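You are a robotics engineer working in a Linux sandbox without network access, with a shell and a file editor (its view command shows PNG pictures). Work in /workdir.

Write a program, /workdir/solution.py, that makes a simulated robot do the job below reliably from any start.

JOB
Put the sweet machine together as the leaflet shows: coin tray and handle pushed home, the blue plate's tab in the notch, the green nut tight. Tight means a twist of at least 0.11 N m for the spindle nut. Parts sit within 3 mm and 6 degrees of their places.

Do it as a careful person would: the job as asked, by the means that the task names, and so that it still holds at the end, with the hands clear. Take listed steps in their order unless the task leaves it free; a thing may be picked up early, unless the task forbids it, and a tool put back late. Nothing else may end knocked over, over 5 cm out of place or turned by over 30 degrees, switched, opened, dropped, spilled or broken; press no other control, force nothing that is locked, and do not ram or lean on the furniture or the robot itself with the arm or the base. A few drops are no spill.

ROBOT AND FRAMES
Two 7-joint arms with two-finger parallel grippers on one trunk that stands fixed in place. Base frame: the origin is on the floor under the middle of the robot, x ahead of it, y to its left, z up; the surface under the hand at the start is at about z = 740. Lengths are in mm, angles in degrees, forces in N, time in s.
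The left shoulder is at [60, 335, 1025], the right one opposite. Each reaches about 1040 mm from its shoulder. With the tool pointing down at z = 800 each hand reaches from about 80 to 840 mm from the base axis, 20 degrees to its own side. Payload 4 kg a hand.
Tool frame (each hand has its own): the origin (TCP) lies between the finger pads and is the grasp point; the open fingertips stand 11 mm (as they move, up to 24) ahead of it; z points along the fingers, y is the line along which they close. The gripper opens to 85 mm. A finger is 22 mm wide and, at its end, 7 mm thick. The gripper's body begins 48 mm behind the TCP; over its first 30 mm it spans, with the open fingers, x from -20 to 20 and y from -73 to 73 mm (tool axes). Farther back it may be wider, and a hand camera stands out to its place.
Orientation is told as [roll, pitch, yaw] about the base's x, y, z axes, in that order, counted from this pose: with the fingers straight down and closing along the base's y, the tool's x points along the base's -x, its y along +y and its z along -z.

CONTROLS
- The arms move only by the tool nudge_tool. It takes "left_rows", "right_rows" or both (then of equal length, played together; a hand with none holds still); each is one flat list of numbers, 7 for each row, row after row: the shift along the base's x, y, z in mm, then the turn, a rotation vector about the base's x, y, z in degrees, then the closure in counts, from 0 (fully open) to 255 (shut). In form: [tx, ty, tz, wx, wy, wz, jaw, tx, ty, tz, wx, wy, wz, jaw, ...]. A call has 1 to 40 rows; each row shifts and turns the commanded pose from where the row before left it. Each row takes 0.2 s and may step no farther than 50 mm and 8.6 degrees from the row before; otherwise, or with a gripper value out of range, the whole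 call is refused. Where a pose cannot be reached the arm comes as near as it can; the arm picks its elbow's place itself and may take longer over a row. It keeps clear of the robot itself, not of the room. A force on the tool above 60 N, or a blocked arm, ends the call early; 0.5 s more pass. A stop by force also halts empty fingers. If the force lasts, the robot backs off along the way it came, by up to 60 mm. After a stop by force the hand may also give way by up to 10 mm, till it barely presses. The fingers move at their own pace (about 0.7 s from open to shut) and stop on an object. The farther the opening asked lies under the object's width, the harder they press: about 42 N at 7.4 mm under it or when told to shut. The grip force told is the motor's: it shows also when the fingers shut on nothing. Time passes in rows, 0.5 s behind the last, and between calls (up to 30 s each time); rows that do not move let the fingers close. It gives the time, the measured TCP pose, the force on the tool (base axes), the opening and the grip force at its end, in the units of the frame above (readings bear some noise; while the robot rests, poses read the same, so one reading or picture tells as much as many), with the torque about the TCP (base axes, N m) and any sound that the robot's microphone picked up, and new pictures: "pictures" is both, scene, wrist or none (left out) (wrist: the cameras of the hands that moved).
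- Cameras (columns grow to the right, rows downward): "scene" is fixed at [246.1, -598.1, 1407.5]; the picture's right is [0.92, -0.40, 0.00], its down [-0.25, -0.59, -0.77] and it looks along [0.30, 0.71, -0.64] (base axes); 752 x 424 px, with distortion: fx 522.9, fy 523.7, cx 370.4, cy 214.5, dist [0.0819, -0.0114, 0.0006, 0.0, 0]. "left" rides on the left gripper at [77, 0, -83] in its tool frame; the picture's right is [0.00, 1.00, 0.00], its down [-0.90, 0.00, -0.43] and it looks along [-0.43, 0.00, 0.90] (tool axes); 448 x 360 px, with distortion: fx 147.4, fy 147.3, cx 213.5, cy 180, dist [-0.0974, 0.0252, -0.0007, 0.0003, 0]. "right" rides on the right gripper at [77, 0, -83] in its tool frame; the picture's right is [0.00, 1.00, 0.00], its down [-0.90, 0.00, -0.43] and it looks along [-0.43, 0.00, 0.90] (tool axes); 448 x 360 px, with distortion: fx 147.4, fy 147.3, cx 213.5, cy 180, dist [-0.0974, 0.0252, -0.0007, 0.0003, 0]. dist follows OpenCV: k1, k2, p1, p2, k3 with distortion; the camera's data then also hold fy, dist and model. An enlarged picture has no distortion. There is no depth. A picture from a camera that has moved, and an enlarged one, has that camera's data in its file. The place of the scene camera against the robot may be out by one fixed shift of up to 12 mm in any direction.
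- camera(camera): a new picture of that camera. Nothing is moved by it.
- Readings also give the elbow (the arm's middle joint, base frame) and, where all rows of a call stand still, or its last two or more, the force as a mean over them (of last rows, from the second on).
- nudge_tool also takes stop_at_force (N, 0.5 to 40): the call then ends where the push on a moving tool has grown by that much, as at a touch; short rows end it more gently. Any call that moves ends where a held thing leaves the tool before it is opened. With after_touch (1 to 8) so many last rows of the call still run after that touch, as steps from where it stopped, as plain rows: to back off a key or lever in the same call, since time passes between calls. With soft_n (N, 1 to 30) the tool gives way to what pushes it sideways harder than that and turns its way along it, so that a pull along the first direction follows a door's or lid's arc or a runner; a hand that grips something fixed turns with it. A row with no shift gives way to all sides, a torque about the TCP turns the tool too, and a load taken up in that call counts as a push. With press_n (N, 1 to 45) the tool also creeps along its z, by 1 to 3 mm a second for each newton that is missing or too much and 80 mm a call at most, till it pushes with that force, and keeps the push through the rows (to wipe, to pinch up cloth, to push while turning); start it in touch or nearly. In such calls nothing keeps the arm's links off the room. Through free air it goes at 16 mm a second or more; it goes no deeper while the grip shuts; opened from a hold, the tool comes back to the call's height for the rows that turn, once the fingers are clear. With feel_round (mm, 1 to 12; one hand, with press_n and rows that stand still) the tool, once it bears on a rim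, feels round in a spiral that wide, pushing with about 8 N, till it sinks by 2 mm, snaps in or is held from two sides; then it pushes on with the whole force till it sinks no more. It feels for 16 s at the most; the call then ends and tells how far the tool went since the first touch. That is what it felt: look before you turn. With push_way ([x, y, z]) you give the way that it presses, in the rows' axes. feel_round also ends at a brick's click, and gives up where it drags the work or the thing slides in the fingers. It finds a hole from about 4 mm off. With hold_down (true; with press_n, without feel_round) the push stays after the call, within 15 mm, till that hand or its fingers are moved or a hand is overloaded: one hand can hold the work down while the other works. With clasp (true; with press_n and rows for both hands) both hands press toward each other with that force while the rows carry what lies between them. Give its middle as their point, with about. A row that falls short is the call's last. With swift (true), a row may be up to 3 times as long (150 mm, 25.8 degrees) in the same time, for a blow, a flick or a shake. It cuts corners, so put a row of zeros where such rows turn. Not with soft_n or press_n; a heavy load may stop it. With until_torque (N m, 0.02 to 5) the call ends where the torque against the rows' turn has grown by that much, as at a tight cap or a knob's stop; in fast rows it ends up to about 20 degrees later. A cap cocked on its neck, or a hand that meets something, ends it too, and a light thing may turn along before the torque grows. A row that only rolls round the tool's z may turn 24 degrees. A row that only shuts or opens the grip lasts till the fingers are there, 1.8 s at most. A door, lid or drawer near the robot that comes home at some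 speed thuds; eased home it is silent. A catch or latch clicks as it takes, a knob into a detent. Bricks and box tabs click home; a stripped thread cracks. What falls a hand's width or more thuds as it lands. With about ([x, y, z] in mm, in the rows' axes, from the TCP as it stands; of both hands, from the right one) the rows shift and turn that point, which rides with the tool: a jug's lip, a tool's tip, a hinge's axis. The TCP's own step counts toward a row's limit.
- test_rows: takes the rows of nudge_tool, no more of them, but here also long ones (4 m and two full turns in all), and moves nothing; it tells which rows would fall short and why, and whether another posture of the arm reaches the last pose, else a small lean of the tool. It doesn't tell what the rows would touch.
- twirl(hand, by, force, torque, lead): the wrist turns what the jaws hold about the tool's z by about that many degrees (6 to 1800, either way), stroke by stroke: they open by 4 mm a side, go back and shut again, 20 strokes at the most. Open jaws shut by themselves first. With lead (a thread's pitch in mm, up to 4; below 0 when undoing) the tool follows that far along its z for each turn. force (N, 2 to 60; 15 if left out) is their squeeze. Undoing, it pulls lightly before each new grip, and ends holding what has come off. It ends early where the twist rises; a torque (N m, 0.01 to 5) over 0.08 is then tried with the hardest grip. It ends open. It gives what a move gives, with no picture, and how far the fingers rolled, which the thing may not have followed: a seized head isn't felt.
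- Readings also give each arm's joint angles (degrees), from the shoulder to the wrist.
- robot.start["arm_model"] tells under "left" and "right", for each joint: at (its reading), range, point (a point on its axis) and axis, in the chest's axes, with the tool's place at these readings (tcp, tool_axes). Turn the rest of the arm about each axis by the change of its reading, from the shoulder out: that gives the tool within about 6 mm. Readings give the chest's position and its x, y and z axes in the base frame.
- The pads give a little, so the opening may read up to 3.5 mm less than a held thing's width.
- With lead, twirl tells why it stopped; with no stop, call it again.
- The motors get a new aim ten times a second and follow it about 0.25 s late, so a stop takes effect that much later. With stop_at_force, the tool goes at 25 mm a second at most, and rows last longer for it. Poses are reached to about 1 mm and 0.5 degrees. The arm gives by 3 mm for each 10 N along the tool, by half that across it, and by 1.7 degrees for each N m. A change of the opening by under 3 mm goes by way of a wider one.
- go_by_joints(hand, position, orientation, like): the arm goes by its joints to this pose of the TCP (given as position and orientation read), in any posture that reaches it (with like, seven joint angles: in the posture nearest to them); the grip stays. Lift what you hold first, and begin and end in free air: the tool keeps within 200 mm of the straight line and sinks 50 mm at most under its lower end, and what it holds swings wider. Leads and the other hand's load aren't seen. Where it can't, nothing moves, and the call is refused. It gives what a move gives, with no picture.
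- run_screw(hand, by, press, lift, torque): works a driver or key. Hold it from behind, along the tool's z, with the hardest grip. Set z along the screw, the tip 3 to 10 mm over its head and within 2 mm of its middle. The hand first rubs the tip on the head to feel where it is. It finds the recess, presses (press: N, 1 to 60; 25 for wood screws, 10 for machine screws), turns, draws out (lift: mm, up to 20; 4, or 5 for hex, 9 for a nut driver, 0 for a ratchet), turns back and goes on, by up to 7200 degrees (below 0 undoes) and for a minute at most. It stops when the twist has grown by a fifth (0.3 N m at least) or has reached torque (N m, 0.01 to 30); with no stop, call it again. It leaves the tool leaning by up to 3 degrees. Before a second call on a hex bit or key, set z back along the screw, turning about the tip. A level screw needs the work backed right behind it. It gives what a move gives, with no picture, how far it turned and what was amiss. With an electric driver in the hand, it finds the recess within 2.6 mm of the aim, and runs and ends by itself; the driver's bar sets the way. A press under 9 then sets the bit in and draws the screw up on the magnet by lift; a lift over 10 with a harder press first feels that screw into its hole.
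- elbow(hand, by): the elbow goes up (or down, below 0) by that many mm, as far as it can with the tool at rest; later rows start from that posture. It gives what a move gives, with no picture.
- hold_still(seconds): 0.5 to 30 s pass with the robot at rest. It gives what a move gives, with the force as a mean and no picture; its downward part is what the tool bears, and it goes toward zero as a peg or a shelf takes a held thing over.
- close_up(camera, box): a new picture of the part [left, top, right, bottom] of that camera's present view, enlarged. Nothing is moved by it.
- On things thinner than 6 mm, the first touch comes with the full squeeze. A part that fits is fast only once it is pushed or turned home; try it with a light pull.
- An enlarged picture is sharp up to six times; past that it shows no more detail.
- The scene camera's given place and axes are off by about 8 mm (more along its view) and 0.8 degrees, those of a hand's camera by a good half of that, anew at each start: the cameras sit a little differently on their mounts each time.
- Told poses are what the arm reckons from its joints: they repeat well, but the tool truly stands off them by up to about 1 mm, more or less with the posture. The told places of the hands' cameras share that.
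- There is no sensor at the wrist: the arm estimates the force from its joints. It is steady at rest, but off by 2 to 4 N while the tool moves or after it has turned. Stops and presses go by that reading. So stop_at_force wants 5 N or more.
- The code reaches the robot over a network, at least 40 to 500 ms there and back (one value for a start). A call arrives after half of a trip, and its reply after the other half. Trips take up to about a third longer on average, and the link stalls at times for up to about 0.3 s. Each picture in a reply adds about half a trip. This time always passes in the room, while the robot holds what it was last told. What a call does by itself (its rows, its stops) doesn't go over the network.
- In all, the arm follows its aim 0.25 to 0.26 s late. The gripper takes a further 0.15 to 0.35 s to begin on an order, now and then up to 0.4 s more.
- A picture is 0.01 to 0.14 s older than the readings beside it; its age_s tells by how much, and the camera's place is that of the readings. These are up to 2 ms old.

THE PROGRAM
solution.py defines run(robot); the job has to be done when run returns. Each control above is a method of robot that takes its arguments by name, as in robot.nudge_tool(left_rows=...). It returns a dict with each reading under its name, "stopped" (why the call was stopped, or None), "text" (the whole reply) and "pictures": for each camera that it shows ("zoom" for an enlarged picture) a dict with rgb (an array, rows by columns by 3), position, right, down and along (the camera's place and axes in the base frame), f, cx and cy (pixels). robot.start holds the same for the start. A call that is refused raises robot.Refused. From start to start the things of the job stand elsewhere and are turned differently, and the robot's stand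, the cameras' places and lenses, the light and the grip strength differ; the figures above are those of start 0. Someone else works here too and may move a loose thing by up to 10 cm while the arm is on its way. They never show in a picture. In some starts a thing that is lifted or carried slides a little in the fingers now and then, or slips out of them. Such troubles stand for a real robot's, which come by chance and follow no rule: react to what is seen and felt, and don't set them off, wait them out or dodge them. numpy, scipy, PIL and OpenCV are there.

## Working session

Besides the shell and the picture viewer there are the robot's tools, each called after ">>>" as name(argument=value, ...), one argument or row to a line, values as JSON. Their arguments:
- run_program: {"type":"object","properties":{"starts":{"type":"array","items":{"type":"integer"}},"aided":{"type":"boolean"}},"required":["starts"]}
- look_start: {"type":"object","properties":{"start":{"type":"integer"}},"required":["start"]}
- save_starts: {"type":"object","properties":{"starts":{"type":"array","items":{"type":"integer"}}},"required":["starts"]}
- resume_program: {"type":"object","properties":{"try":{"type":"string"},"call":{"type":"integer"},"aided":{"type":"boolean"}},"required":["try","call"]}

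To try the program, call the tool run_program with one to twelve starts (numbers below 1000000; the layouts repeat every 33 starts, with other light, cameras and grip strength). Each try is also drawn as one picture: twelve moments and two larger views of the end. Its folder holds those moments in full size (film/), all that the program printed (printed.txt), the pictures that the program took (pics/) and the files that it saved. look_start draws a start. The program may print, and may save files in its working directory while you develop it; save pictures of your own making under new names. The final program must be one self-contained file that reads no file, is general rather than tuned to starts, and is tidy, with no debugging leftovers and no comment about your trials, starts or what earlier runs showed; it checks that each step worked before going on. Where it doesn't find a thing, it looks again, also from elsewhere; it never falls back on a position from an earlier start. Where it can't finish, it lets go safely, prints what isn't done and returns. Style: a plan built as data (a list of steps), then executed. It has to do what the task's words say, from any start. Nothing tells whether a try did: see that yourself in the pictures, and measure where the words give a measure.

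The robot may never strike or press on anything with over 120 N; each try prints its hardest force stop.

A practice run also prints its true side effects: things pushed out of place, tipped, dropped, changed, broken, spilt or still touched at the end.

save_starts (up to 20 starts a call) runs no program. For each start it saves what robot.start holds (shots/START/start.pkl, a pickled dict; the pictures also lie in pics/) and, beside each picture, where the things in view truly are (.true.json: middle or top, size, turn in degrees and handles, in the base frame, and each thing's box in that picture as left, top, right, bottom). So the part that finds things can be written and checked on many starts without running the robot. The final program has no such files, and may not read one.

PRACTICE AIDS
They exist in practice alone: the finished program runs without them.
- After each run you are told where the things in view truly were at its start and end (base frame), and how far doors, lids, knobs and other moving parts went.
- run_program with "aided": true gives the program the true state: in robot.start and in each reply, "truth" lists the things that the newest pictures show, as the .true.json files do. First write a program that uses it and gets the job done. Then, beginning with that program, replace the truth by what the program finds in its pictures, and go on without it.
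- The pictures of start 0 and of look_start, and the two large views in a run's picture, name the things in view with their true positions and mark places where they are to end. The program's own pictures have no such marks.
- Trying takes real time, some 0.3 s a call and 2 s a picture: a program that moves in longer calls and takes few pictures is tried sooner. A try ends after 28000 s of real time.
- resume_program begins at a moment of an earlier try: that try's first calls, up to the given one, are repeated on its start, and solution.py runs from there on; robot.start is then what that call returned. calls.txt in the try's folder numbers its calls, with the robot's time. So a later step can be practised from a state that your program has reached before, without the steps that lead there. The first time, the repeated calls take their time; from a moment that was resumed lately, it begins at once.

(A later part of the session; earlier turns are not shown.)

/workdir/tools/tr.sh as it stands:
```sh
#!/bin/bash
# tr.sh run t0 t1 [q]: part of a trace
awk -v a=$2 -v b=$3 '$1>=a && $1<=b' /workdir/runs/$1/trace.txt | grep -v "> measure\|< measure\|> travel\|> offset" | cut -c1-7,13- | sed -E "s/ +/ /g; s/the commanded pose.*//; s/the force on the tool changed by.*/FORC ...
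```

```bash
cd /workdir; cat src/f_task.py | head -420
```

```text
# ---------------------------------------------------------------- the work

Load = namedtuple("Load", "part grasp held")
Gate = namedtuple("Gate", "before after")

# Where each part is lined up and where it is then brought, as shifts from its seat.
GATES = {
    TRAY: [Gate((0, -83.5, 1.2), (0, 0, 0.1))],
    HANDLE: [Gate((0, -18, 0), (0, 0, 0))],
    GEAR: [Gate((0, 0, 73), (0, 0, 0))],
    WHEEL: [Gate((0, 0, 55), (0, 0, 0))],
    PLATE: [Gate((0, 0, 33), (0, 0, 20)), Gate((0, 0, 8), (0, 0, 0))],
    NUT: [Gate((0, 0, 18), (0, 0, 7.5))],
    GLOBE: [Gate((0, 0, 15.5), (0, 0, 0))],
    LID: [Gate((0, 0, 11), (0, 0, 0))],
}
ENTRIES = {TRAY: (0, -RUNS[TRAY], 1.2), HANDLE: (0, -RUNS[HANDLE], 0), GLOBE: (0, 0, 58)}

# Sideways shifts at which a part is tried at a gate, in turn.
TRIES = [(0, 0), (0, 0.9), (0, -0.9), (0.8, 0), (-0.8, 0), (0, 1.8), (0, -1.8), (0.8, 1), (-0.8, -1), (-0.8, 1),
         (0.8, -1), (0, 2.7), (0, -2.7), (1.6, 0), (-1.6, 0)]

# How a part may have slid between the fingers: across them, along them, and tipped.
SLIDES, SINKS, TIPS = np.arange(-10.5, 11, 1.5), np.arange(-7.5, 8, 2.5), (-15, -10, -6, -3, 0, 3, 6, 10, 15)

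STATIONS = [("right", pointing((490, -120, 1070), 0, 11)), ("left", pointing((490, 180, 1070), 0, 11)),
            ("left", pointing((600, 150, 1050), 0, 20)), ("left", pointing((400, 330, 1050), 0, 15)),
            ("right", pointing((600, -130, 1050), 0, 20)), ("right", pointing((400, -290, 1050), 0, 15)),
            ("right", pointing((370, 20, 1020), 0, 10))]
# Heading from the arm's own bearing, tilt and height of the views that measure a camera's mount.
MOUNT_VIEWS = ((0, 20, 280), (-85, 0, 200), (-85, 15, 80), (0, 0, 80), (85, 15, 80), (85, 0, 200))

PITCH, THREAD, TIGHT = 1.25, 6 * 360, 0.11
ROLL_LIMIT = 155
EMPTY_GAP = 1.5


def entry_of(part):
    return ENTRIES.get(part, GATES[part][0].before)


def host_of(part):
    return GLOBE if part is LID else BASE


class Assembly:
    def __init__(self, robot):
        self.robot = robot
        self.arms = {side: Arm(robot, side) for side in ("right", "left")}
        self.layout = Layout(list(self.arms.values()))
        self.frames = self.layout.frames
        self.arm, self.load, self.doubtful, self.screwed = None, None, None, 0.0
        self.fitted, self.lifted, self.calibrated, self.kept_free = [], [], [], ~self.layout.strange

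    def loose(self):
        return [part for part in PARTS if part is not BASE and part not in self.fitted]

    # ------------------------------------------------------------ moving

    def use(self, arm):
        """Makes an arm the working one; the other goes out of the way."""
        if arm is not self.arm:
            for self.arm in self.arms.values():
                if self.arm is not arm:
                    self.travel(self.arm.rest)
            self.arm = arm

    def way_to(self, goal):
        """A path up, across and down to a tool pose that the arm can follow from its posture, if there is one."""
        arm, step = self.arm, 22 if self.load else 35
        goal, body = arm.within_reach(goal), hand_skin(round(max(arm.opening, arm.gap)))
        if self.load:
            body = np.vstack([body, carry(self.load.held, self.load.part.skin)])
        for winding in arm.windings(goal):
            across = self.layout.lifted_clear([arm.aim] + between(arm.aim, goal, step, winding), body, bool(self.load))
            path = [arm.within_reach(tool) for ends in pairwise([arm.aim, *across, goal, goal])
                    for tool in between(*ends, 1.3 * step)]
            if arm.can_follow(path):
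                return path
        return None

    def travel(self, goal):
        """Goes through free air to a tool pose, unwinding the arm first where it needs that."""
        arm = self.arm
        if length(arm.aim[:3, 3] - arm.tool[:3, 3]) > 3:
            arm.aim = arm.tool
        path = self.way_to(goal) if self.load or not arm.is_wound() else None
        if not path:
            arm.unwind()
            path = self.way_to(goal)
        self.checked(arm.follow(path) if path else "the arm finds no way to go")

    def checked(self, stopped):
        """Raises where a move was stopped or the fingers no longer hold their part as they should."""
        if self.load and abs(self.arm.gap - self.load.grasp.grip.width) > 3.5:
            raise Trouble(f"the {self.load.part.name} is not firm in the fingers")
        if stopped:
            raise Trouble(stopped)

    # ------------------------------------------------------------ looking

    def view_of(self, part, frame, margin=15):
        screens = self.layout.screens(part)
        if self.load and self.load.part is not part and self.load.part.opaque:
            screens.append((self.load.part.bulk, self.arm.tool @ self.load.held))
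        return self.arm.look_at(carry(frame, part.middle), part.size + margin, screens)

    def place(self, part, frame):
        """Notes where a part is; what is fitted to the base moves with it."""
        if part is BASE:
            for rider in self.fitted:
                self.frames[rider] = frame @ inverse(self.frames[BASE]) @ self.frames[rider]
        self.frames[part] = frame

    def search(self, part, wide, to_beat=0.0):
        """Looks closely at the likeliest places in a wide view; gives the merit of the best find so far.

        From above an upturned part shows the upright outline as well, so a fallen pose wins a near tie.
        """
        rests = part.rests if part in self.lifted else part.rests[:1]
        spread, depths = (ON_TABLE, (0,)) if self.arm in self.calibrated else (UPRIGHT, (-9, 0, 9))
        options = candidates(wide, part, rests)
        for option in options[:3]:
            middle = carry(option.frame, part.middle)
            if (option.score > max(0.15, 0.7 * options[0].score, to_beat) and abs(middle[1] - wide.camera[1, 3]) < 200
                    and not any(length(middle[:2] - carry(frame, other.middle)[:2]) < 0.7 * other.radius
                                for other, frame in self.frames.items() if other.radius > part.radius)):
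                view = self.view_of(part, option.frame)
                for rest, depth in product(rests, depths):
                    found = recognise(view, part, flat(*middle[:2], TABLE + depth) @ rest, 15, spread)
                    merit = option.score * found.score * (1.13 if lean_of(rest) > 45 else 1)
                    if (found.score > SURE and merit > to_beat
                            and (part is BASE or view.shows(carry(found.frame, part.skin)).mean() > 0.6)):
                        to_beat = merit
                        self.place(part, at_height(found.frame, TABLE + rest[2, 3]))
        return to_beat

    def survey(self):
        """Finds the base and every loose part, from as many places as that takes."""
        merits, views = {part: 0.0 for part in [BASE] + self.loose()}, []
        for side, station in STATIONS:
            self.use(self.arms[side])
            self.arm.opening = 85
            self.travel(station)
            views.append(self.arm.look_wide())
            merits = {part: self.search(part, views[-1], merit) for part, merit in merits.items()}
            missing = [part.name for part in merits if not merits[part] and not (part is BASE and GEAR in self.fitted)]
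            if len(views) > 1 and not missing:
                return self.layout.map_table(views)
        raise Trouble("found no " + ", no ".join(missing))

    def measure(self, part, swing=20):
        """Looks at a part where it should be, else round about; gives how far it was from there."""
        before = self.frames[part]
        found = recognise(self.view_of(part, before), part, before, 15, swing=swing)
        if found.score > SURE:
            self.place(part, found.frame)
        elif part in self.fitted or not self.search(part, self.arm.look_wide()):
            raise Trouble(f"the {part.name} is not where it was")
        return length(carry(self.frames[part], part.skin) - carry(before, part.skin)).max()

    def measure_load(self):
        """Looks how the held part lies in the fingers; one that goes in from the front has to hang level."""
        part, tool = self.load.part, self.arm.tool
        before = tool @ self.load.held
        view, pivot = self.view_of(part, before, 8), before @ self.load.grasp.grip.pivot

        def best_of(spread, sinks=(0,), tips=(0,)):
            guesses = [shifted(pivot, (x, 0, z, 0, tip, 0)) @ before for x, z, tip in product(SLIDES, sinks, tips)]
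            return best_fit(view, part, [before] + likeliest(view, part, guesses), spread, pivot)

        if part in RUNS:
            found, needed = best_of(HELD_LEVEL), max(0.65, best_of(HELD_TIPPED, tips=TIPS).score - 0.2)
        else:
            found, needed = best_fit(view, part, [before], HELD_ANYHOW, pivot), 0.5
            if found.score < 0.9:
                found = best_of(HELD_ANYHOW, SINKS, TIPS)
        if found.score < needed:
            raise Trouble(f"the {part.name} does not lie in the fingers as it should")
        self.load = self.load._replace(held=inverse(tool) @ found.frame)

    def calibrate(self, side):
        """Finds how a hand's camera sits on its mount, from views all round one part."""
        arm = self.arms[side]
        self.use(arm)
        part = min((WHEEL, PLATE), key=lambda target: length(self.frames[target][:3, 3] - arm.shoulder))
        frame, views = self.frames[part], []
        middle = carry(frame, part.middle)
        for heading, tilt, height in MOUNT_VIEWS:
            tool = pointing(middle, arm.bearing(pointing(middle)) + heading, tilt) @ flat(x=-height / 4, z=-height)
            while self.layout.crowding(arm.within_reach(tool), 85) > 0.3:
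                tool = raised(tool, 15)
            self.travel(raised(tool, 10))
            views.append(self.view_of(part, frame, 20))
        frame, change = fit(views, part, frame, ON_TABLE + MOUNT_PLAY, (12, 10, 8, 6, 4, 3, 2, 1.3, 0.8, 0.5, 0.5))
        for view in views:
            view.camera = view.camera @ pose(change[6:9], change[9:])
        if min(agreement(view, part, frame) for view in views) < 0.5:
            raise Trouble(f"the {side} camera's views of the {part.name} disagree")
        arm.mount = arm.mount @ pose(change[6:9], change[9:])
        self.calibrated.append(arm)

    # ------------------------------------------------------------ taking and putting down

    def take(self, part, choose):
        """Grips a part by the grasp that choose gives for where it lies, after a close look."""
        for _ in range(4):
            grasp = choose()
            if np.isinf(grasp.cost):
                raise Trouble(f"cannot get at the {part.name}")
            self.use(grasp.arm)
            self.arm.opening = grasp.grip.opening
            self.travel(raised(self.frames[part] @ grasp.grip.tool, HOVER))
            if self.measure(BASE if part in RUNS and part in self.fitted else part) < 8:
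                break
        else:
            raise Trouble(f"the {part.name} does not stay put")
        tool = self.frames[part] @ grasp.grip.tool
        self.arm.settle(self.arm.within_reach(tool @ flat(z=-32)), tool[:3, 2])
        self.checked(self.arm.move(tool, 5, stop_at_force=14))
        self.arm.open(0)
        x, _, z = carry(inverse(self.arm.tool), tool[:3, 3])
        self.load = Load(part, grasp, pose((x, 0, z)) @ inverse(grasp.grip.tool))
        self.checked(None)

    def lift(self):
        del self.frames[self.load.part]
        self.lifted.append(self.load.part)
        self.checked(self.arm.move(raised(self.arm.aim, 12), 4))

    def let_go(self):
        """Eases off, opens the fingers and draws them clear."""
        arm, load = self.arm, self.load
        self.place(load.part, arm.tool @ load.held)
        self.load = None
        give = (arm.tool - arm.aim)[:3, 3]
        if np.abs(give).max() > 1:
            arm.move(pose(give - np.clip(give, -0.7, 0.7)) @ arm.aim)
        self.draw_back(load.grasp.grip.opening)

    def draw_back(self, opening):
        arm = self.arm
        arm.open(opening)
        self.checked(arm.follow([arm.within_reach(arm.aim @ flat(z=-back)) for back in (3, 8, 16, 28, 42, HOVER, HOVER)]))

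    def put_down(self, spot):
        self.travel(raised(spot, 40) @ inverse(self.load.held))
        self.arm.move(raised(spot, -1) @ inverse(self.load.held), 4, stop_at_force=12)
        self.checked(None)
        part = self.load.part
        self.let_go()
        self.frames[part] = spot
        self.measure(part)

    def seat(self, part):
        return flat(*self.frames[host_of(part)][:2, 3], TABLE, yaw_of(self.frames[BASE])) @ part.seat

    def fitting_grasp(self, part, frame):
        route = [self.seat(part) @ pose(shift) for shift in (entry_of(part), GATES[part][-1].after)]
        return self.layout.best_grasp(part, frame, route, self.arm)

    def shift_aside(self, part, suits=lambda spot: True, rest=0):
        """Moves a part to the nearest free spot that suits, turned so that it is easy to take again."""
        for spot in self.layout.free_spots(part, self.frames[part], self.kept_free, rest):
            def choose():
                return self.layout.best_grasp(part, self.frames[part], [spot], self.arm)

            if choose().cost < np.inf and suits(spot):
                self.take(part, choose)
                self.lift()
                return self.put_down(spot @ self.load.grasp.spin)
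        raise Trouble(f"no room to move the {part.name} to")

    def stand_up(self, part):
        """Stands a fallen part up by a quarter turn; if need be, it is first laid on its side so that this can be done."""
        def suits(frame):
            upright = flat(*carry(frame, part.middle)[:2], TABLE) @ part.rests[0]
            return self.layout.best_grasp(part, frame, [upright], self.arm).cost < np.inf

        if not suits(self.frames[part]):
            self.shift_aside(part, suits, rest=1)
        self.shift_aside(part)

    # ------------------------------------------------------------ the base

    def make_room(self):
        """Brings the base within reach with its front to the robot, and clears the tray's way."""
        for _ in range(10):
            stand = self.layout.best_stand(self.loose())
            if stand.frame is None:
                raise Trouble("there is no place for the base")
            self.kept_free = stand.room
            stays = stand.frame is self.frames[BASE]
            for part in stand.blockers:
                self.shift_aside(part)
            self.kept_free = np.zeros_like(stand.room)
            if stays:
                return
            if not stand.blockers:
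                self.drag(stand.frame)
        raise Trouble("the base does not go where it is needed")

    def drag(self, stand):
        """Slides the base by its rim toward a stand, first shifting and then turning it, as far as one grip allows."""
        def course():
            halfway = flat(*stand[:3, 3], yaw_of(self.frames[BASE]))
            return (glide(self.frames[BASE], halfway, int(length(stand[:3, 3] - self.frames[BASE][:3, 3]) / 15) + 2)
                    + glide(halfway, stand, int(abs(wrap(yaw_of(stand) - yaw_of(halfway))) / 12) + 2)[1:])

        def costs(arm, grip):
            each = np.array([arm.strain(raised(frame @ grip.tool, 25))
                             + self.layout.crowding(frame @ grip.tool, grip.opening, BASE) for frame in course()])
            return each[np.isfinite(np.cumsum(each))]

        def choose():
            options = [(arm, grip, costs(arm, grip)) for arm, grip in product(self.arms.values(), BASE.grips)]
            return min((Grasp(grip.cost + each.max() - len(each) / 2 if len(each) > 1 else np.inf, arm, grip, None)
                        for arm, grip, each in options), key=lambda grasp: grasp.cost)

        self.take(BASE, choose)
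        arm, grip = self.arm, self.load.grasp.grip
        path = [arm.aim]
        for frame in course()[:len(costs(arm, grip))]:
            path += between(path[-1], raised(frame @ grip.tool, 4), 5, turn_step=5)
        arm.follow(path + [raised(path[-1], -4)], stop_at_force=38)
        self.let_go()
        self.place(BASE, flat(*self.frames[BASE][:2, 3], TABLE, yaw_of(self.frames[BASE])))
        self.measure(BASE, swing=40)

    # ------------------------------------------------------------ fitting

    def fit_part(self, part):
        """Takes a part, lines it up by eye and slides it onto its seat."""
        if lean_of(self.frames[part]) > 45:
            self.stand_up(part)
        if part not in self.fitted and np.isinf(self.fitting_grasp(part, self.frames[part]).cost):
            self.shift_aside(part, lambda spot: self.fitting_grasp(part, spot).cost < np.inf)
        self.take(part, lambda: self.fitting_grasp(part, self.frames[part]))
        self.doubtful = part
        started = part in self.fitted
        if started:
            self.fitted.remove(part)
            del self.frames[part]
        else:
            self.lift()
            self.bring()
        home = started and part in RUNS and self.push(self.tool_at((0, 0, 0)), self.seat(part)[:3, 1]) < 2.2
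        if not home and not all(self.pass_gate(gate) for gate in GATES[part]):
            self.arm.move(self.tool_at(entry_of(part)), 5)
            raise Trouble(f"the {part.name} does not go in")
        self.fitted.append(part)
        self.let_go()
        if part in RUNS and not started:
            return self.keep_home(part, leeway=1.5)
        self.verify(part, GATES[part][-1].after)
        self.doubtful = None

    def keep_home(self, part, leeway=2.9):
        """Looks at a part that was pushed in, and pushes it again unless it is home."""
        self.doubtful = part
        if part in self.fitted and self.is_home(part, (0, 0, 0), leeway):
            self.doubtful = None
        else:
            self.fit_part(part)

    def tool_at(self, shift):
        """The tool's pose that has the held part at a shift from its seat."""
        return self.seat(self.load.part) @ pose(shift) @ self.load.grasp.spin @ inverse(self.load.held)

    def bring(self):
        """Carries the held part to where its way in begins, with a look at it and at what it goes onto."""
        arm, part = self.arm, self.load.part
        up, back = {TRAY: (50, 15), HANDLE: (45, 15), GLOBE: (15, 0)}.get(part, (22, part.radius + 10))
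        for _ in range(3):
            entry = self.tool_at(entry_of(part))
            self.travel(pose(up * UP - back * around(heading_of(entry))) @ entry)
            if self.measure(host_of(part)) < 10:
                break
        self.measure_load()
        entry = self.tool_at(entry_of(part))
        self.checked(arm.move(arm.within_reach(raised(entry, 12))) or arm.move(entry, 5))

    def pass_gate(self, gate):
        """Slides the held part through a gate, trying a little to the side where it catches; tells if it went."""
        arm = self.arm
        self.checked(arm.move(self.tool_at(gate.before), 5))
        for x, y in TRIES:
            self.measure_load()
            start, goal = self.tool_at(gate.before), self.tool_at(gate.after)
            way = unit(goal[:3, 3] - start[:3, 3])
            aside = x * start[:3, 1] + y * np.cross(way, start[:3, 1])
            arm.settle(pose(aside) @ start, way)
            arm.move(pose(aside + 6.5 * way) @ start, 2)
            self.checked(None)
            entered = (arm.aim - arm.tool)[:3, 3] @ way < 1.6
            if entered and self.push(pose(aside) @ goal, way) < (5.5 if self.load.part in RUNS else 2.2):
                return True
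            self.checked(arm.move(pose(aside) @ start, 4))
        return False

    def push(self, goal, way):
        """Pushes the held part gently along a way, a little past a tool pose; gives how far it stayed short."""
        self.arm.move(pose((3.5 if self.load.part in RUNS else 1.5) * way) @ goal, 4, stop_at_force=12)
        self.checked(None)
        return (goal - self.arm.tool)[:3, 3] @ way

    def seating(self, part, expected=None):
        """Looks for a part on its way into the base, first in the pose expected; tells if it is there."""
        seat, way = self.seat(part), np.array(GATES[part][0].before, float)
        spread = IN_FRONT if part in RUNS else ON_RIM if part in (GLOBE, LID) else ON_SPINDLE

        def best_of(view, guesses):
            sightings = [best_fit(view, part, [guess], spread, guess) for guess in guesses]
            possible = [seen for seen in sightings if carry(inverse(seat), seen.frame[:3, 3]) @ unit(way) > -4.5]
            return max(possible, key=lambda seen: seen.score, default=NOTHING)

        found = NOTHING if expected is None else best_of(self.view_of(part, expected), [expected])
        if found.score < 0.85:
            view = self.view_of(part, seat @ pose(way / 2), 10 + length(way) / 3)
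            guesses = [guess for share in np.linspace(0, 1, int(length(way) / 3) + 2)
```

```bash
cd /workdir; cat src/f_task.py | tail -n +421; grep -n "globe" runs/049_start83/trace.txt | cut -c1-160 | head -30
```

```text
                       for guess in turned(part, seat @ pose(share * way), 0 if part in RUNS else 180, (0, 0, 0))]
            found = max(found, best_of(view, likeliest(view, part, guesses)), key=lambda seen: seen.score)
        _log('SEATING', part.name, '%.2f' % found.score, expected is None)
        if found.score < (SURE if expected is None else 0.6):
            return False
        self.place(part, found.frame)
        return True

    def face(self, part, anew=False):
        """Has a camera look at a part's seat, from a new place if need be, and measures the base from there."""
        def station(arm):
            if part in RUNS:
                return arm.within_reach(self.frames[BASE] @ pointing((0, -170, 105), 90, 30))
            over = self.seat(part)[:3, 3] + (part.skin[:, 2].max() + entry_of(part)[2] + 35) * UP
            return arm.within_reach(pointing(over, arm.bearing(pointing(over)), 10))

        if anew or part in RUNS:
            self.use(min(self.arms.values(), key=lambda arm: arm.strain(station(arm)) + 2 * (arm is not self.arm)))
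            if np.isinf(self.arm.strain(station(self.arm))):
                raise Trouble(f"cannot get a view of the {part.name}'s place")
            self.arm.opening = 85
            self.travel(station(self.arm))
        if part not in (GLOBE, LID):
            self.measure(BASE)

    def is_home(self, part, wanted, leeway):
        """Looks whether a part has come all the way to the shift wanted from its seat."""
        self.face(part)
        seat = self.seat(part) @ pose(wanted)
        expected = seat if part in RUNS else seat @ flat(yaw=yaw_of(inverse(seat) @ self.frames[part]))
        if not self.seating(part, expected):
            raise Trouble(f"the {part.name} is not to be seen in its place")
        relative = inverse(seat) @ self.frames[part]
        marks = part.skin[part.skin[:, 1] > 50] if part is PLATE else part.skin
        short = np.max((carry(relative, marks) - marks) @ unit(np.array(GATES[part][0].before)))
        angle = abs(yaw_of(relative)) if part is PLATE else lean_of(relative)
        _log('VERIFY', part.name, _f(relative[:3, 3]), _f(turn_of(relative)), '%.1f' % short)
        return short < leeway and angle < 5.5 and (part in RUNS or length(relative[:2, 3]) < 2.3)

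    def verify(self, part, wanted=(0, 0, 0)):
        if not self.is_home(part, wanted, 4 if part in (GEAR, WHEEL, NUT) else 2.9):
            raise Trouble(f"the {part.name} does not sit right")

    def over_nut(self, arm):
        """The tool's pose on the nut's flats that leaves the most room to screw it down."""
        nut = flat(*self.frames[BASE][:2, 3], self.frames[NUT][2, 3], yaw_of(self.frames[NUT]))
        return min((nut @ grip.tool for grip in NUT.grips if not grip.cost),
                   key=lambda tool: abs(wrap(heading_of(tool) - arm.bearing(tool) - 110)))

    def sunk(self, angle=0.0):
        """How far the nut has gone down its thread once it is turned on by an angle."""
        return PITCH * min(self.screwed + angle, THREAD) / 360

    def stroke(self, top):
        """Turns the nut on as far as the wrist or the nut goes; tells if it stopped and bore the twist.

        The twist is read from how much the torque drops as the fingers open, which is free of the reading's drift.
        """
        arm, grip = self.arm, NUT.grips[0]
        arm.settle(raised(top, -self.sunk()), -UP)
        arm.open(0)
        if abs(arm.gap - grip.width) > 3.5:
            raise Trouble("the nut is not between the fingers")
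        left = max(THREAD - self.screwed, 0)
        free, most, angles = left - 90, min(left + 25, ROLL_LIMIT - arm.roll), [0.0]
        while angles[-1] < most:
            angles.append(min(most, angles[-1] + (15 if angles[-1] < free else 2)))
        press = 0 if self.screwed else 1.5
        stopped = arm.follow([raised(top, -self.sunk(angle) - press) @ flat(yaw=angle) for angle in angles],
                             until_torque=0.7 if free > most else 0.35)
        if stopped:
            arm.follow([arm.aim @ flat(yaw=angle) for angle in (0.5, 1, 1.5, 2, 2, 2)])
        twist = arm.twist
        arm.open(grip.opening)
        self.screwed += wrap(heading_of(top) - heading_of(arm.aim) - most / 2) + most / 2
        _log('STROKE %.0f relief %.2f' % (self.screwed, twist - arm.twist), bool(stopped))
        if length((arm.tool - top)[:2, 3]) > 4:
            raise Trouble("the hand has strayed from the nut")
        return twist - arm.twist > 2.5 * TIGHT and (bool(stopped) or self.screwed > THREAD + 5)

    def tighten(self):
        """Screws the nut down, stroke by stroke, till it is tight."""
        self.use(min(self.arms.values(), key=lambda arm: length(arm.wrist(self.over_nut(arm))) - 10 * (arm is self.arm)))
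        arm = self.arm
        arm.opening = NUT.grips[0].opening
        self.travel(raised(self.over_nut(arm), 30))
        if self.measure(BASE) > 8 or not self.seating(NUT, self.frames[NUT]):
            raise Trouble("the nut is not where it was")
        self.checked(arm.move(self.over_nut(arm), 5, stop_at_force=14))
        top, firm = raised(self.over_nut(arm), self.sunk()), 0
        for _ in range(30):
            firm = firm + 1 if self.stroke(top @ flat(yaw=heading_of(top) - heading_of(arm.aim))) else 0
            if firm >= (1 if self.screwed > THREAD - 5 else 3):
                break
            back = NUT.period * ((ROLL_LIMIT + arm.roll) // NUT.period)
            self.checked(arm.follow([arm.aim @ flat(yaw=-angle) for angle in np.linspace(0, back, 15)]))
        else:
            raise Trouble("the nut does not come tight")
        self.draw_back(arm.opening)
        self.verify(NUT)
        self.verify(PLATE)

    def stand_back(self):
        for self.arm in (self.arm, *self.arms.values()):
            self.travel(self.arm.rest)

    # ------------------------------------------------------------ mishaps

    def free_hand(self):
        """Puts down what the working hand holds, and draws the fingers clear."""
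        arm, load = self.arm, self.load
        if load and load.part not in self.frames and arm.gap > EMPTY_GAP:
            self.load = load._replace(grasp=load.grasp._replace(grip=load.grasp.grip._replace(width=arm.gap)))
            for spot in self.layout.free_spots(load.part, arm.tool @ load.held, self.kept_free):
                tool = spot @ inverse(load.held)
                if arm.strain(tool) + self.layout.crowding(tool, load.grasp.grip.opening) < 3:
                    return self.put_down(spot)
        self.load = None
        self.draw_back(load.grasp.grip.opening if load else arm.opening or NUT.grips[0].opening)

    def recover(self):
        """Frees the hand after a mishap and looks the machine and the table over afresh."""
        self.free_hand()
        part = self.doubtful
        if part:
            self.fitted = [other for other in self.fitted if other is not part]
            self.frames.pop(part, None)
            with suppress(Trouble):
                self.face(part, anew=True)
                if self.seating(part):
                    self.fitted.append(part)
        self.survey()
        if part not in self.fitted:
            self.doubtful = None
        if len(self.calibrated) == len(self.arms) and not self.fitted:
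            self.make_room()


Step = namedtuple("Step", "what action arguments")

PLAN = [
    Step("find the parts", Assembly.survey, ()),
    Step("measure the left camera's mount", Assembly.calibrate, ("left",)),
    Step("measure the right camera's mount", Assembly.calibrate, ("right",)),
    Step("measure where the parts lie", Assembly.survey, ()),
    Step("make room in front of the base", Assembly.make_room, ()),
    Step("push the coin tray home", Assembly.fit_part, (TRAY,)),
    Step("bring the spindle within reach", Assembly.make_room, ()),
    Step("see that the coin tray is still home", Assembly.keep_home, (TRAY,)),
    Step("push the wing handle home", Assembly.fit_part, (HANDLE,)),
    Step("put the drive gear on the spindle", Assembly.fit_part, (GEAR,)),
    Step("put the pocket wheel on the spindle", Assembly.fit_part, (WHEEL,)),
    Step("put the cover plate on, its tab in the notch", Assembly.fit_part, (PLATE,)),
    Step("put the nut on the spindle", Assembly.fit_part, (NUT,)),
    Step("tighten the nut", Assembly.tighten, ()),
    Step("see that the wing handle is still home", Assembly.keep_home, (HANDLE,)),
    Step("put the globe on", Assembly.fit_part, (GLOBE,)),
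    Step("put the lid on", Assembly.fit_part, (LID,)),
    Step("take the hands away", Assembly.stand_back, ()),
]
ATTEMPTS = 6


def run(robot):
    job = Assembly(robot)
    for number, step in enumerate(PLAN):
        for attempt in range(ATTEMPTS):
            try:
                if attempt:
                    job.recover()
                step.action(job, *step.arguments)
                break
            except (Trouble, robot.Refused) as trouble:
                print(f"{step.what}: {trouble}")
        else:
            with suppress(Trouble, robot.Refused):
                job.free_hand()
                job.stand_back()
            print("Not done: " + "; ".join(left.what for left in PLAN[number:]))
            return
    print("The sweet machine is put together.")
12:  18.7   13    9    FIT v2 globe 0.28 [295.5 35.3 727.2] y0.0 l0.0 n1 TRUE d[-410.5 -262.7] y-100 l0 z740
13:  18.7   14    9    FIT v2 globe 0.31 [302.3 32.8 734.7] y0.0 l0.0 n1 TRUE d[-403.7 -265.2] y-100 l0 z740
14:  18.7   14    9    FIT v2 globe 0.30 [307.4 31.0 746.3] y0.0 l0.0 n1 TRUE d[-398.6 -267.0] y-100 l0 z740
37:  36.2   80   19    FIT v8 globe 0.61 [709.9 300.4 736.5] y-0.0 l0.0 n1 TRUE d[3.9 2.4] y-100 l0 z740
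38:  36.2   81   19    FIT v8 globe 1.13 [707.8 297.7 746.1] y-0.6 l0.0 n1 TRUE d[1.8 -0.3] y-100 l0 z740
39:  36.2   81   19    FIT v8 globe 1.13 [707.8 297.7 746.1] y-0.6 l0.0 n1 TRUE d[1.8 -0.3] y-100 l0 z740
86: 103.5  156   66    FIT v27 globe 0.33 [310.7 37.4 740.0] y0.0 l0.0 n1 TRUE d[-395.3 -260.6] y-100 l0 z740
97: 118.0  190   76    FIT v33 globe 1.19 [705.3 299.1 740.4] y-1.5 l0.0 n1 TRUE d[-0.7 1.1] y-100 l0 z740
216: 225.2  281  139  > best_stand (lid,globe,pocket wheel,cover plate,drive gear,spindle nut,wing handle)
639: 599.6  558  338 > fit_part globe
640: 599.6  558  338  > take globe .
643: 604.0  560  340   > measure globe
644: 604.0  560  341      FIT v89 globe 1.20 [705.0 298.9 741.3] y-3.3 l0.0 n1 TRUE d[-1.0 0.9] y-100 l0 z740
655: 616.7  566  348    TROUBLE the globe is not firm in the fingers
661: 620.4  568  350  > face globe
664: 623.3  569  352  > seating globe
665: 623.3  570  353     FIT v90 globe 0.51 [711.4 118.6 856.1] y-86.3 l1.3 n1 TRUE d[115.4 -232.4] y174 l82 z730
666: 623.3  570  353     FIT v90 globe 0.46 [710.8 117.1 848.5] y-86.5 l1.3 n1 TRUE d[114.8 -233.9] y174 l82 z730
667: 623.3  571  353     FIT v90 globe 0.52 [711.4 118.5 855.9] y-86.4 l1.7 n1 TRUE d[115.4 -232.5] y174 l82 z730
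668: 623.3  571  353     FIT v90 globe 0.52 [711.5 118.5 856.0] y-86.3 l1.7 n1 TRUE d[115.5 -232.5] y174 l82 z730
669: 623.3  571  353   SEATING globe 0.52 True
679: 631.8  583  361     FIT v94 globe 0.23 [266.2 48.9 740.0] y-0.0 l0.0 n1 TRUE d[-329.8 -302.1] y174 l82 z730
680: 631.8  584  361     FIT v94 globe 0.71 [274.8 -12.5 798.1] y68.9 l90.0 n3 TRUE d[-321.2 -363.5] y174 l82 z730
681: 631.8  585  362     FIT v95 globe 0.27 [728.8 -177.2 739.9] y0.1 l0.0 n1 TRUE d[132.8 -528.2] y174 l82 z730
682: 631.8  585  362     FIT v95 globe 0.68 [733.7 -119.3 798.1] h89.8 t90.0 n3 TRUE d[137.7 -470.3] y174 l82 z730
688: 646.3  595  369     FIT v98 globe 0.22 [595.5 365.1 740.0] y-0.0 l0.0 n1 TRUE d[-0.5 14.1] y174 l82 z730
689: 646.3  596  369     FIT v98 globe 0.41 [541.1 360.0 798.1] y-6.8 l90.0 n3 TRUE d[-54.9 9.0] y174 l82 z730
690: 646.3  597  370     FIT v99 globe 0.31 [308.4 -1.9 740.0] y0.0 l0.0 n1 TRUE d[-287.6 -352.9] y174 l82 z730
691: 646.3  597  370     FIT v99 globe 0.85 [288.7 53.3 798.2] h116.7 t90.0 n3 TRUE d[-307.3 -297.7] y174 l82 z730
698: 664.6  616  378     FIT v103 globe 0.20 [584.1 350.9 740.0] y0.0 l0.0 n1 TRUE d[-11.9 -0.1] y174 l82 z730
```

View /workdir/runs/049_start83/film.png

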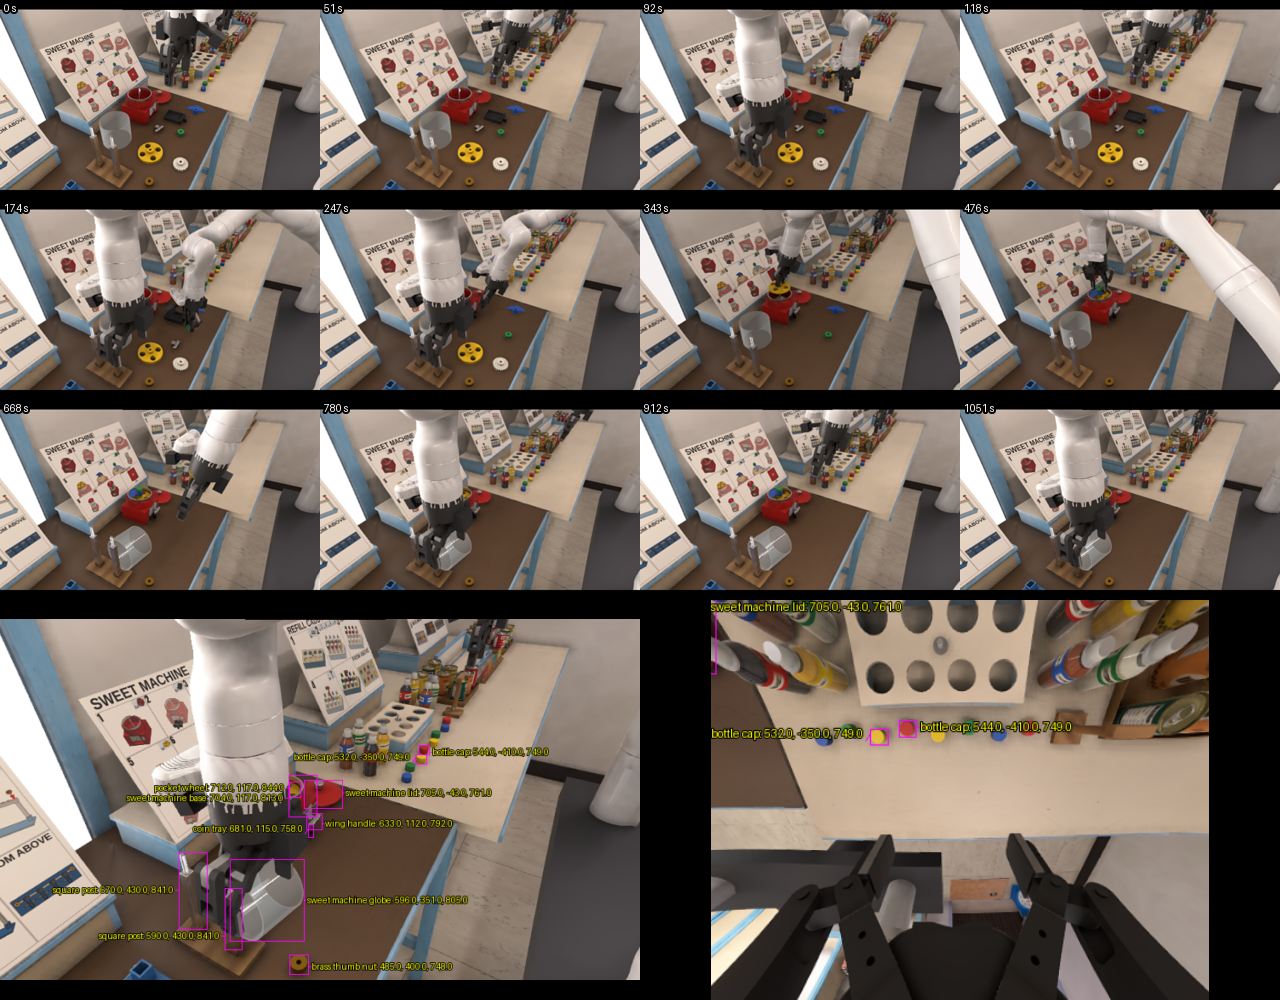

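```bash
cd /workdir; tools/tr.sh 049_start83 599 622 | head -40; sed -n 686,730p runs/049_start83/trace.txt | cut -c1-170; sed -n 340,352p runs/049_start83/calls.txt | cut -c1-400
```

```text
 599.6 336 . n l 14 [-164.9 -13.4 -106.9] -> [542.9 107.9 845.9] [0.4 29.8 -175.8] e [-0.1 0.6 -0.1] F [2 -2 0] Tz 0.18 g 85.2 0 
 599.6 337 FIT v87 base 1.17 [711.6 117.4 740.6] y-86.4 l0 n3 TRUE d[-1.4 -0.2] y-86 l0 z740
 599.6 337 > seating wing handle [632.1 112.4 785] y-86.4 l0.0
 599.6 338 FIT v88 wing handle 1.32 [632 112.2 785] y-86.3 l0.1 n1 TRUE d[-1.1 0.2] y-86 l4 z784
 599.6 338 SEATING wing handle 1.32 False
 599.6 338 < seating True
 599.6 338 VERIFY wing handle [0.2 -0.1 0] [0.1 0 0.1] 0.2
 599.6 338 < is_home True
 599.6 338 > fit_part globe
 599.6 338 > take globe .
 604 340 . n l 9 [127.8 147.5 49.9] -> [670.6 256.2 895.8] [0.1 15.2 148.7] e [-0.2 1.4 -0.1] F [2 -2 1] Tz 0.15 g 33.5 0 
 604 341 FIT v89 globe 1.20 [705 298.9 741.3] y-3.3 l0 n1 TRUE d[-1 0.9] y-100 l0 z740
 606.8 342 . n l 9 [-8.6 5.4 -22.8] -> [662 260.9 873.1] [0.1 15.1 146.8] e [-0.1 0.7 0] F [2 -1 -0] Tz 0.07 g 33.5 0 
 608.5 343 . n l 5 [0.1 -0.7 -0] -> [662.2 259.8 872.9] [0.1 15.1 146.8] e [0.1 -0.4 -0.2] F [2 -2 1] Tz -0.05 g 33.5 0 
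 610.7 344 . n l 8 [6.9 -4.1 -30.7] {saf14} -> [669.3 255.6 842] [0.2 15.1 146.8] e [0.2 -0.1 -0.2] F [0 0 -1] Tz 0.09 g 33.5 0 
 612.1 345 . n l 1 [0 0 0] -> [669.2 255.6 842.2] [0.4 15.1 146.9] e [0.1 -0.1 0] F [-1 0 -1] Tz 0.13 g 4.4 31 
 612.1 345 > lift
 613.8 346 . n l 5 [0 0 12] -> [669 255.8 854.3] [0.3 15.1 146.8] e [-0.1 0.1 0.1] F [0 1 -5] Tz 0.2 g 4.4 32 
 613.8 346 > bring
 616.7 348 . n l 19 [12.3 -185.5 166.8] -> [672.8 188.1 992.7] [0 15.3 149.2] e [-8.5 118 -28.3] F [0 0 -2] Tz 0.16 g 0 28 row 10 (left hand): the held thing left the tool; 
 616.7 348 TROUBLE the globe is not firm in the fingers
 616.7 348 > recover
 616.7 348 > free_hand
 616.7 348 > draw_back 34
 618.2 349 . n l 1 [0 0 0] -> [672.5 188.8 991.6] [0 15.2 149.3] e [-0.3 0.7 -1.1] F [1 1 -2] Tz 0.08 g 34 0 
 620.4 350 . n l 7 [-12.5 7.4 53.1] -> [660.2 196.6 1044.7] [0 15.2 149.3] e [-0.1 1.1 -1.1] F [2 -1 -2] Tz 0.05 g 34 0 
 620.4 350 > face globe
 646.3  588  366      . n l 13 [20.0 -310.0 60.0]  -> [490.0 181.3 1068.7] [0.3 10.6 179.9] e [0.0 1.3 -1.3] F [0 0 -2] Tz 0.08 g 85.2 0 q [11 13 -14 88 8 69 -26]  
 646.3  592  368     FIT v97 base 0.28 [682.7 14.6 740.0] y21.4 l0.0 n3 TRUE d[-18.0 -110.8] y-86 l0 z740
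 646.3  595  369     FIT v98 globe 0.22 [595.5 365.1 740.0] y-0.0 l0.0 n1 TRUE d[-0.5 14.1] y174 l82 z730
 646.3  596  369     FIT v98 globe 0.41 [541.1 360.0 798.1] y-6.8 l90.0 n3 TRUE d[-54.9 9.0] y174 l82 z730
 646.3  597  370     FIT v99 globe 0.31 [308.4 -1.9 740.0] y0.0 l0.0 n1 TRUE d[-287.6 -352.9] y174 l82 z730
 646.3  597  370     FIT v99 globe 0.85 [288.7 53.3 798.2] h116.7 t90.0 n3 TRUE d[-307.3 -297.7] y174 l82 z730
 646.3  597  370   > travel [600.0 150.0 1050.0] h-0.0 t20.0
 654.6  599  372      . n l 7 [110.0 -30.0 -20.0]  -> [600.0 151.6 1048.7] [0.0 19.6 -180.0] e [0.0 1.6 -1.3] F [1 -0 -3] Tz 0.22 g 85.2 0 q [15 24 -11 80 14 60 -30]  
 654.6  605  374     FIT v101 base 0.25 [704.8 9.6 740.0] y10.1 l0.0 n3 TRUE d[2.3 -116.3] y-86 l0 z740
 654.6  606  374     FIT v101 base 0.25 [704.8 9.8 740.0] y100.5 l0.0 n1 TRUE d[9.6 -105.6] y-86 l0 z740
 654.6  608  374   > travel [400.0 330.0 1050.0] h-0.0 t15.0
 664.6  611  376      . n l 11 [-200.0 180.0 0.0]  -> [399.6 332.0 1048.8] [0.1 14.7 -179.7] e [-0.4 2.0 -1.2] F [1 -0 -1] Tz 0.18 g 85.2 0 q [-6 -5 -4 113 -1 58 1]  
 664.6  616  378     FIT v103 globe 0.20 [584.1 350.9 740.0] y0.0 l0.0 n1 TRUE d[-11.9 -0.1] y174 l82 z730
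 664.6  617  378     FIT v103 globe 0.33 [586.9 294.6 798.2] y80.7 l90.0 n3 TRUE d[-9.1 -56.4] y174 l82 z730
 664.6  617  378   > travel [470.0 490.0 1010.0] h0.0 t0.0
 671.3  618  380      . n l 9 [70.0 160.0 -40.0]  -> [469.9 492.0 1008.6] [0.0 -0.4 179.8] e [-0.1 2.0 -1.4] F [0 1 -3] Tz 0.1 g 85.2 0 q [-19 20 3 89 -1 72 23]  
 671.3  618  380   > travel [600.0 -130.0 1050.0] h-0.0 t20.0
 674.9  620  382      . n r 14 [130.0 360.0 40.0]  -> [600.2 -131.5 1049.7] [0.0 19.9 179.8] e [0.2 -1.5 -0.3] F [-0 -1 0] Tz -0.03 g 84.8 0 q [25 24 1 78 9 60 -28]  
 674.9  624  384     FIT v105 base 0.31 [706.8 -57.2 740.0] y179.6 l0.0 n3 TRUE d[2.8 -165.2] y-86 l0 z740
 674.9  624  384     FIT v105 base 0.30 [706.7 -57.1 740.1] y89.8 l0.0 n1 TRUE d[11.7 -174.2] y-86 l0 z740
 674.9  628  385     FIT v106 globe 0.19 [931.4 5.6 740.0] y-0.0 l0.0 n1 TRUE d[335.4 -345.4] y174 l82 z730
 674.9  629  385     FIT v106 globe 0.36 [906.2 -67.9 798.2] y90.3 l90.0 n3 TRUE d[310.2 -418.9] y174 l82 z730
 674.9  630  386     FIT v107 globe 0.15 [568.6 -167.6 740.0] y-0.0 l0.0 n1 TRUE d[-27.4 -518.6] y174 l82 z730
 674.9  631  386     FIT v107 globe 0.30 [552.5 -220.3 798.1] y89.1 l90.0 n3 TRUE d[-43.5 -571.3] y174 l82 z730
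 674.9  632  387     FIT v108 globe 0.17 [689.9 -172.8 740.0] y0.1 l0.0 n1 TRUE d[93.9 -523.8] y174 l82 z730
 674.9  633  387     FIT v108 globe 0.39 [675.2 -219.8 798.2] y89.7 l90.0 n3 TRUE d[79.2 -570.8] y174 l82 z730
 674.9  633  387   > travel [400.0 -290.0 1050.0] h-0.0 t15.0
 686.8  635  389      . n r 11 [-200.0 -160.0 0.0]  -> [400.3 -291.7 1050.1] [0.1 15.1 -179.9] e [0.3 -1.7 0.1] F [0 -2 -0] Tz -0.08 g 84.8 0 q [13 -5 4 113 3 58 -10]  
 686.8  638  391     FIT v110 base 0.22 [633.9 -107.6 740.0] y128.5 l0.0 n3 TRUE d[-63.0 -219.0] y-86 l0 z740
 686.8  639  391     FIT v110 base 0.19 [634.0 -107.9 740.1] y-51.9 l0.0 n1 TRUE d[-77.1 -230.5] y-86 l0 z740
 686.8  642  392     FIT v111 globe 0.27 [728.8 -167.2 740.0] y-0.0 l0.0 n1 TRUE d[132.8 -518.2] y174 l82 z730
 686.8  643  392     FIT v111 globe 0.43 [715.5 -125.4 798.2] y-75.0 l90.0 n3 TRUE d[119.5 -476.4] y174 l82 z730
 686.8  644  393     FIT v112 globe 0.26 [671.5 -280.6 740.0] y0.0 l0.0 n1 TRUE d[75.5 -631.6] y174 l82 z730
 686.8  645  393     FIT v112 globe 0.38 [647.7 -336.0 798.2] h-97.0 t90.0 n3 TRUE d[51.7 -687.0] y174 l82 z730
 686.8  646  394     FIT v113 globe 0.20 [644.3 -395.3 740.0] y0.1 l0.0 n1 TRUE d[48.3 -746.3] y174 l82 z730
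 686.8  647  394     FIT v113 globe 0.36 [658.7 -445.2 798.2] y89.8 l90.0 n3 TRUE d[62.7 -796.2] y174 l82 z730
 686.8  647  394   > travel [370.0 20.0 1020.0] h-0.0 t10.0
 698.2  648  396      . n r 12 [-30.0 310.0 -30.0]  -> [370.3 18.5 1020.4] [0.3 10.0 -179.7] e [0.3 -1.5 0.4] F [-1 -2 0] Tz 0.06 g 84.8 0 q [41 20 -17 89 15 67 -62]  
 698.2  652  398     FIT v115 base 0.29 [634.8 -20.5 740.0] y13.7 l0.0 n3 TRUE d[-67.1 -146.2] y-86 l0 z740
 698.2  654  398   TROUBLE found no globe
 698.2  654  398 > recover
 698.2  654  398  > free_hand
 698.2  654  398   > draw_back 85
 703.8  655  399      . n r 1 [0.0 0.0 0.0]  -> [370.4 18.4 1020.5] [0.2 10.0 -179.7] e [0.4 -1.6 0.5] F [0 -2 0] Tz -0.04 g 84.8 0 q [41 20 -17 89 15 67 -62]  
 705.9  656  400      . n r 7 [-9.6 0.0 54.2]  -> [360.8 18.3 1075.0] [0.2 10.0 -179.7] e [0.4 -1.7 0.8] F [1 -2 0] Tz 0.06 g 84.8 0 q [42 17 -17 82 14 76 -61]  
340 604.0 s nudge_tool
341 604.1 s close_up
342 606.8 s nudge_tool
343 608.5 s nudge_tool
344 610.7 s nudge_tool
345 612.1 s nudge_tool
346 613.8 s nudge_tool
347 614.1 s test_rows
348 616.7 s nudge_tool
349 618.2 s nudge_tool
350 620.4 s nudge_tool
351 620.6 s test_rows
352 623.3 s nudge_tool
```

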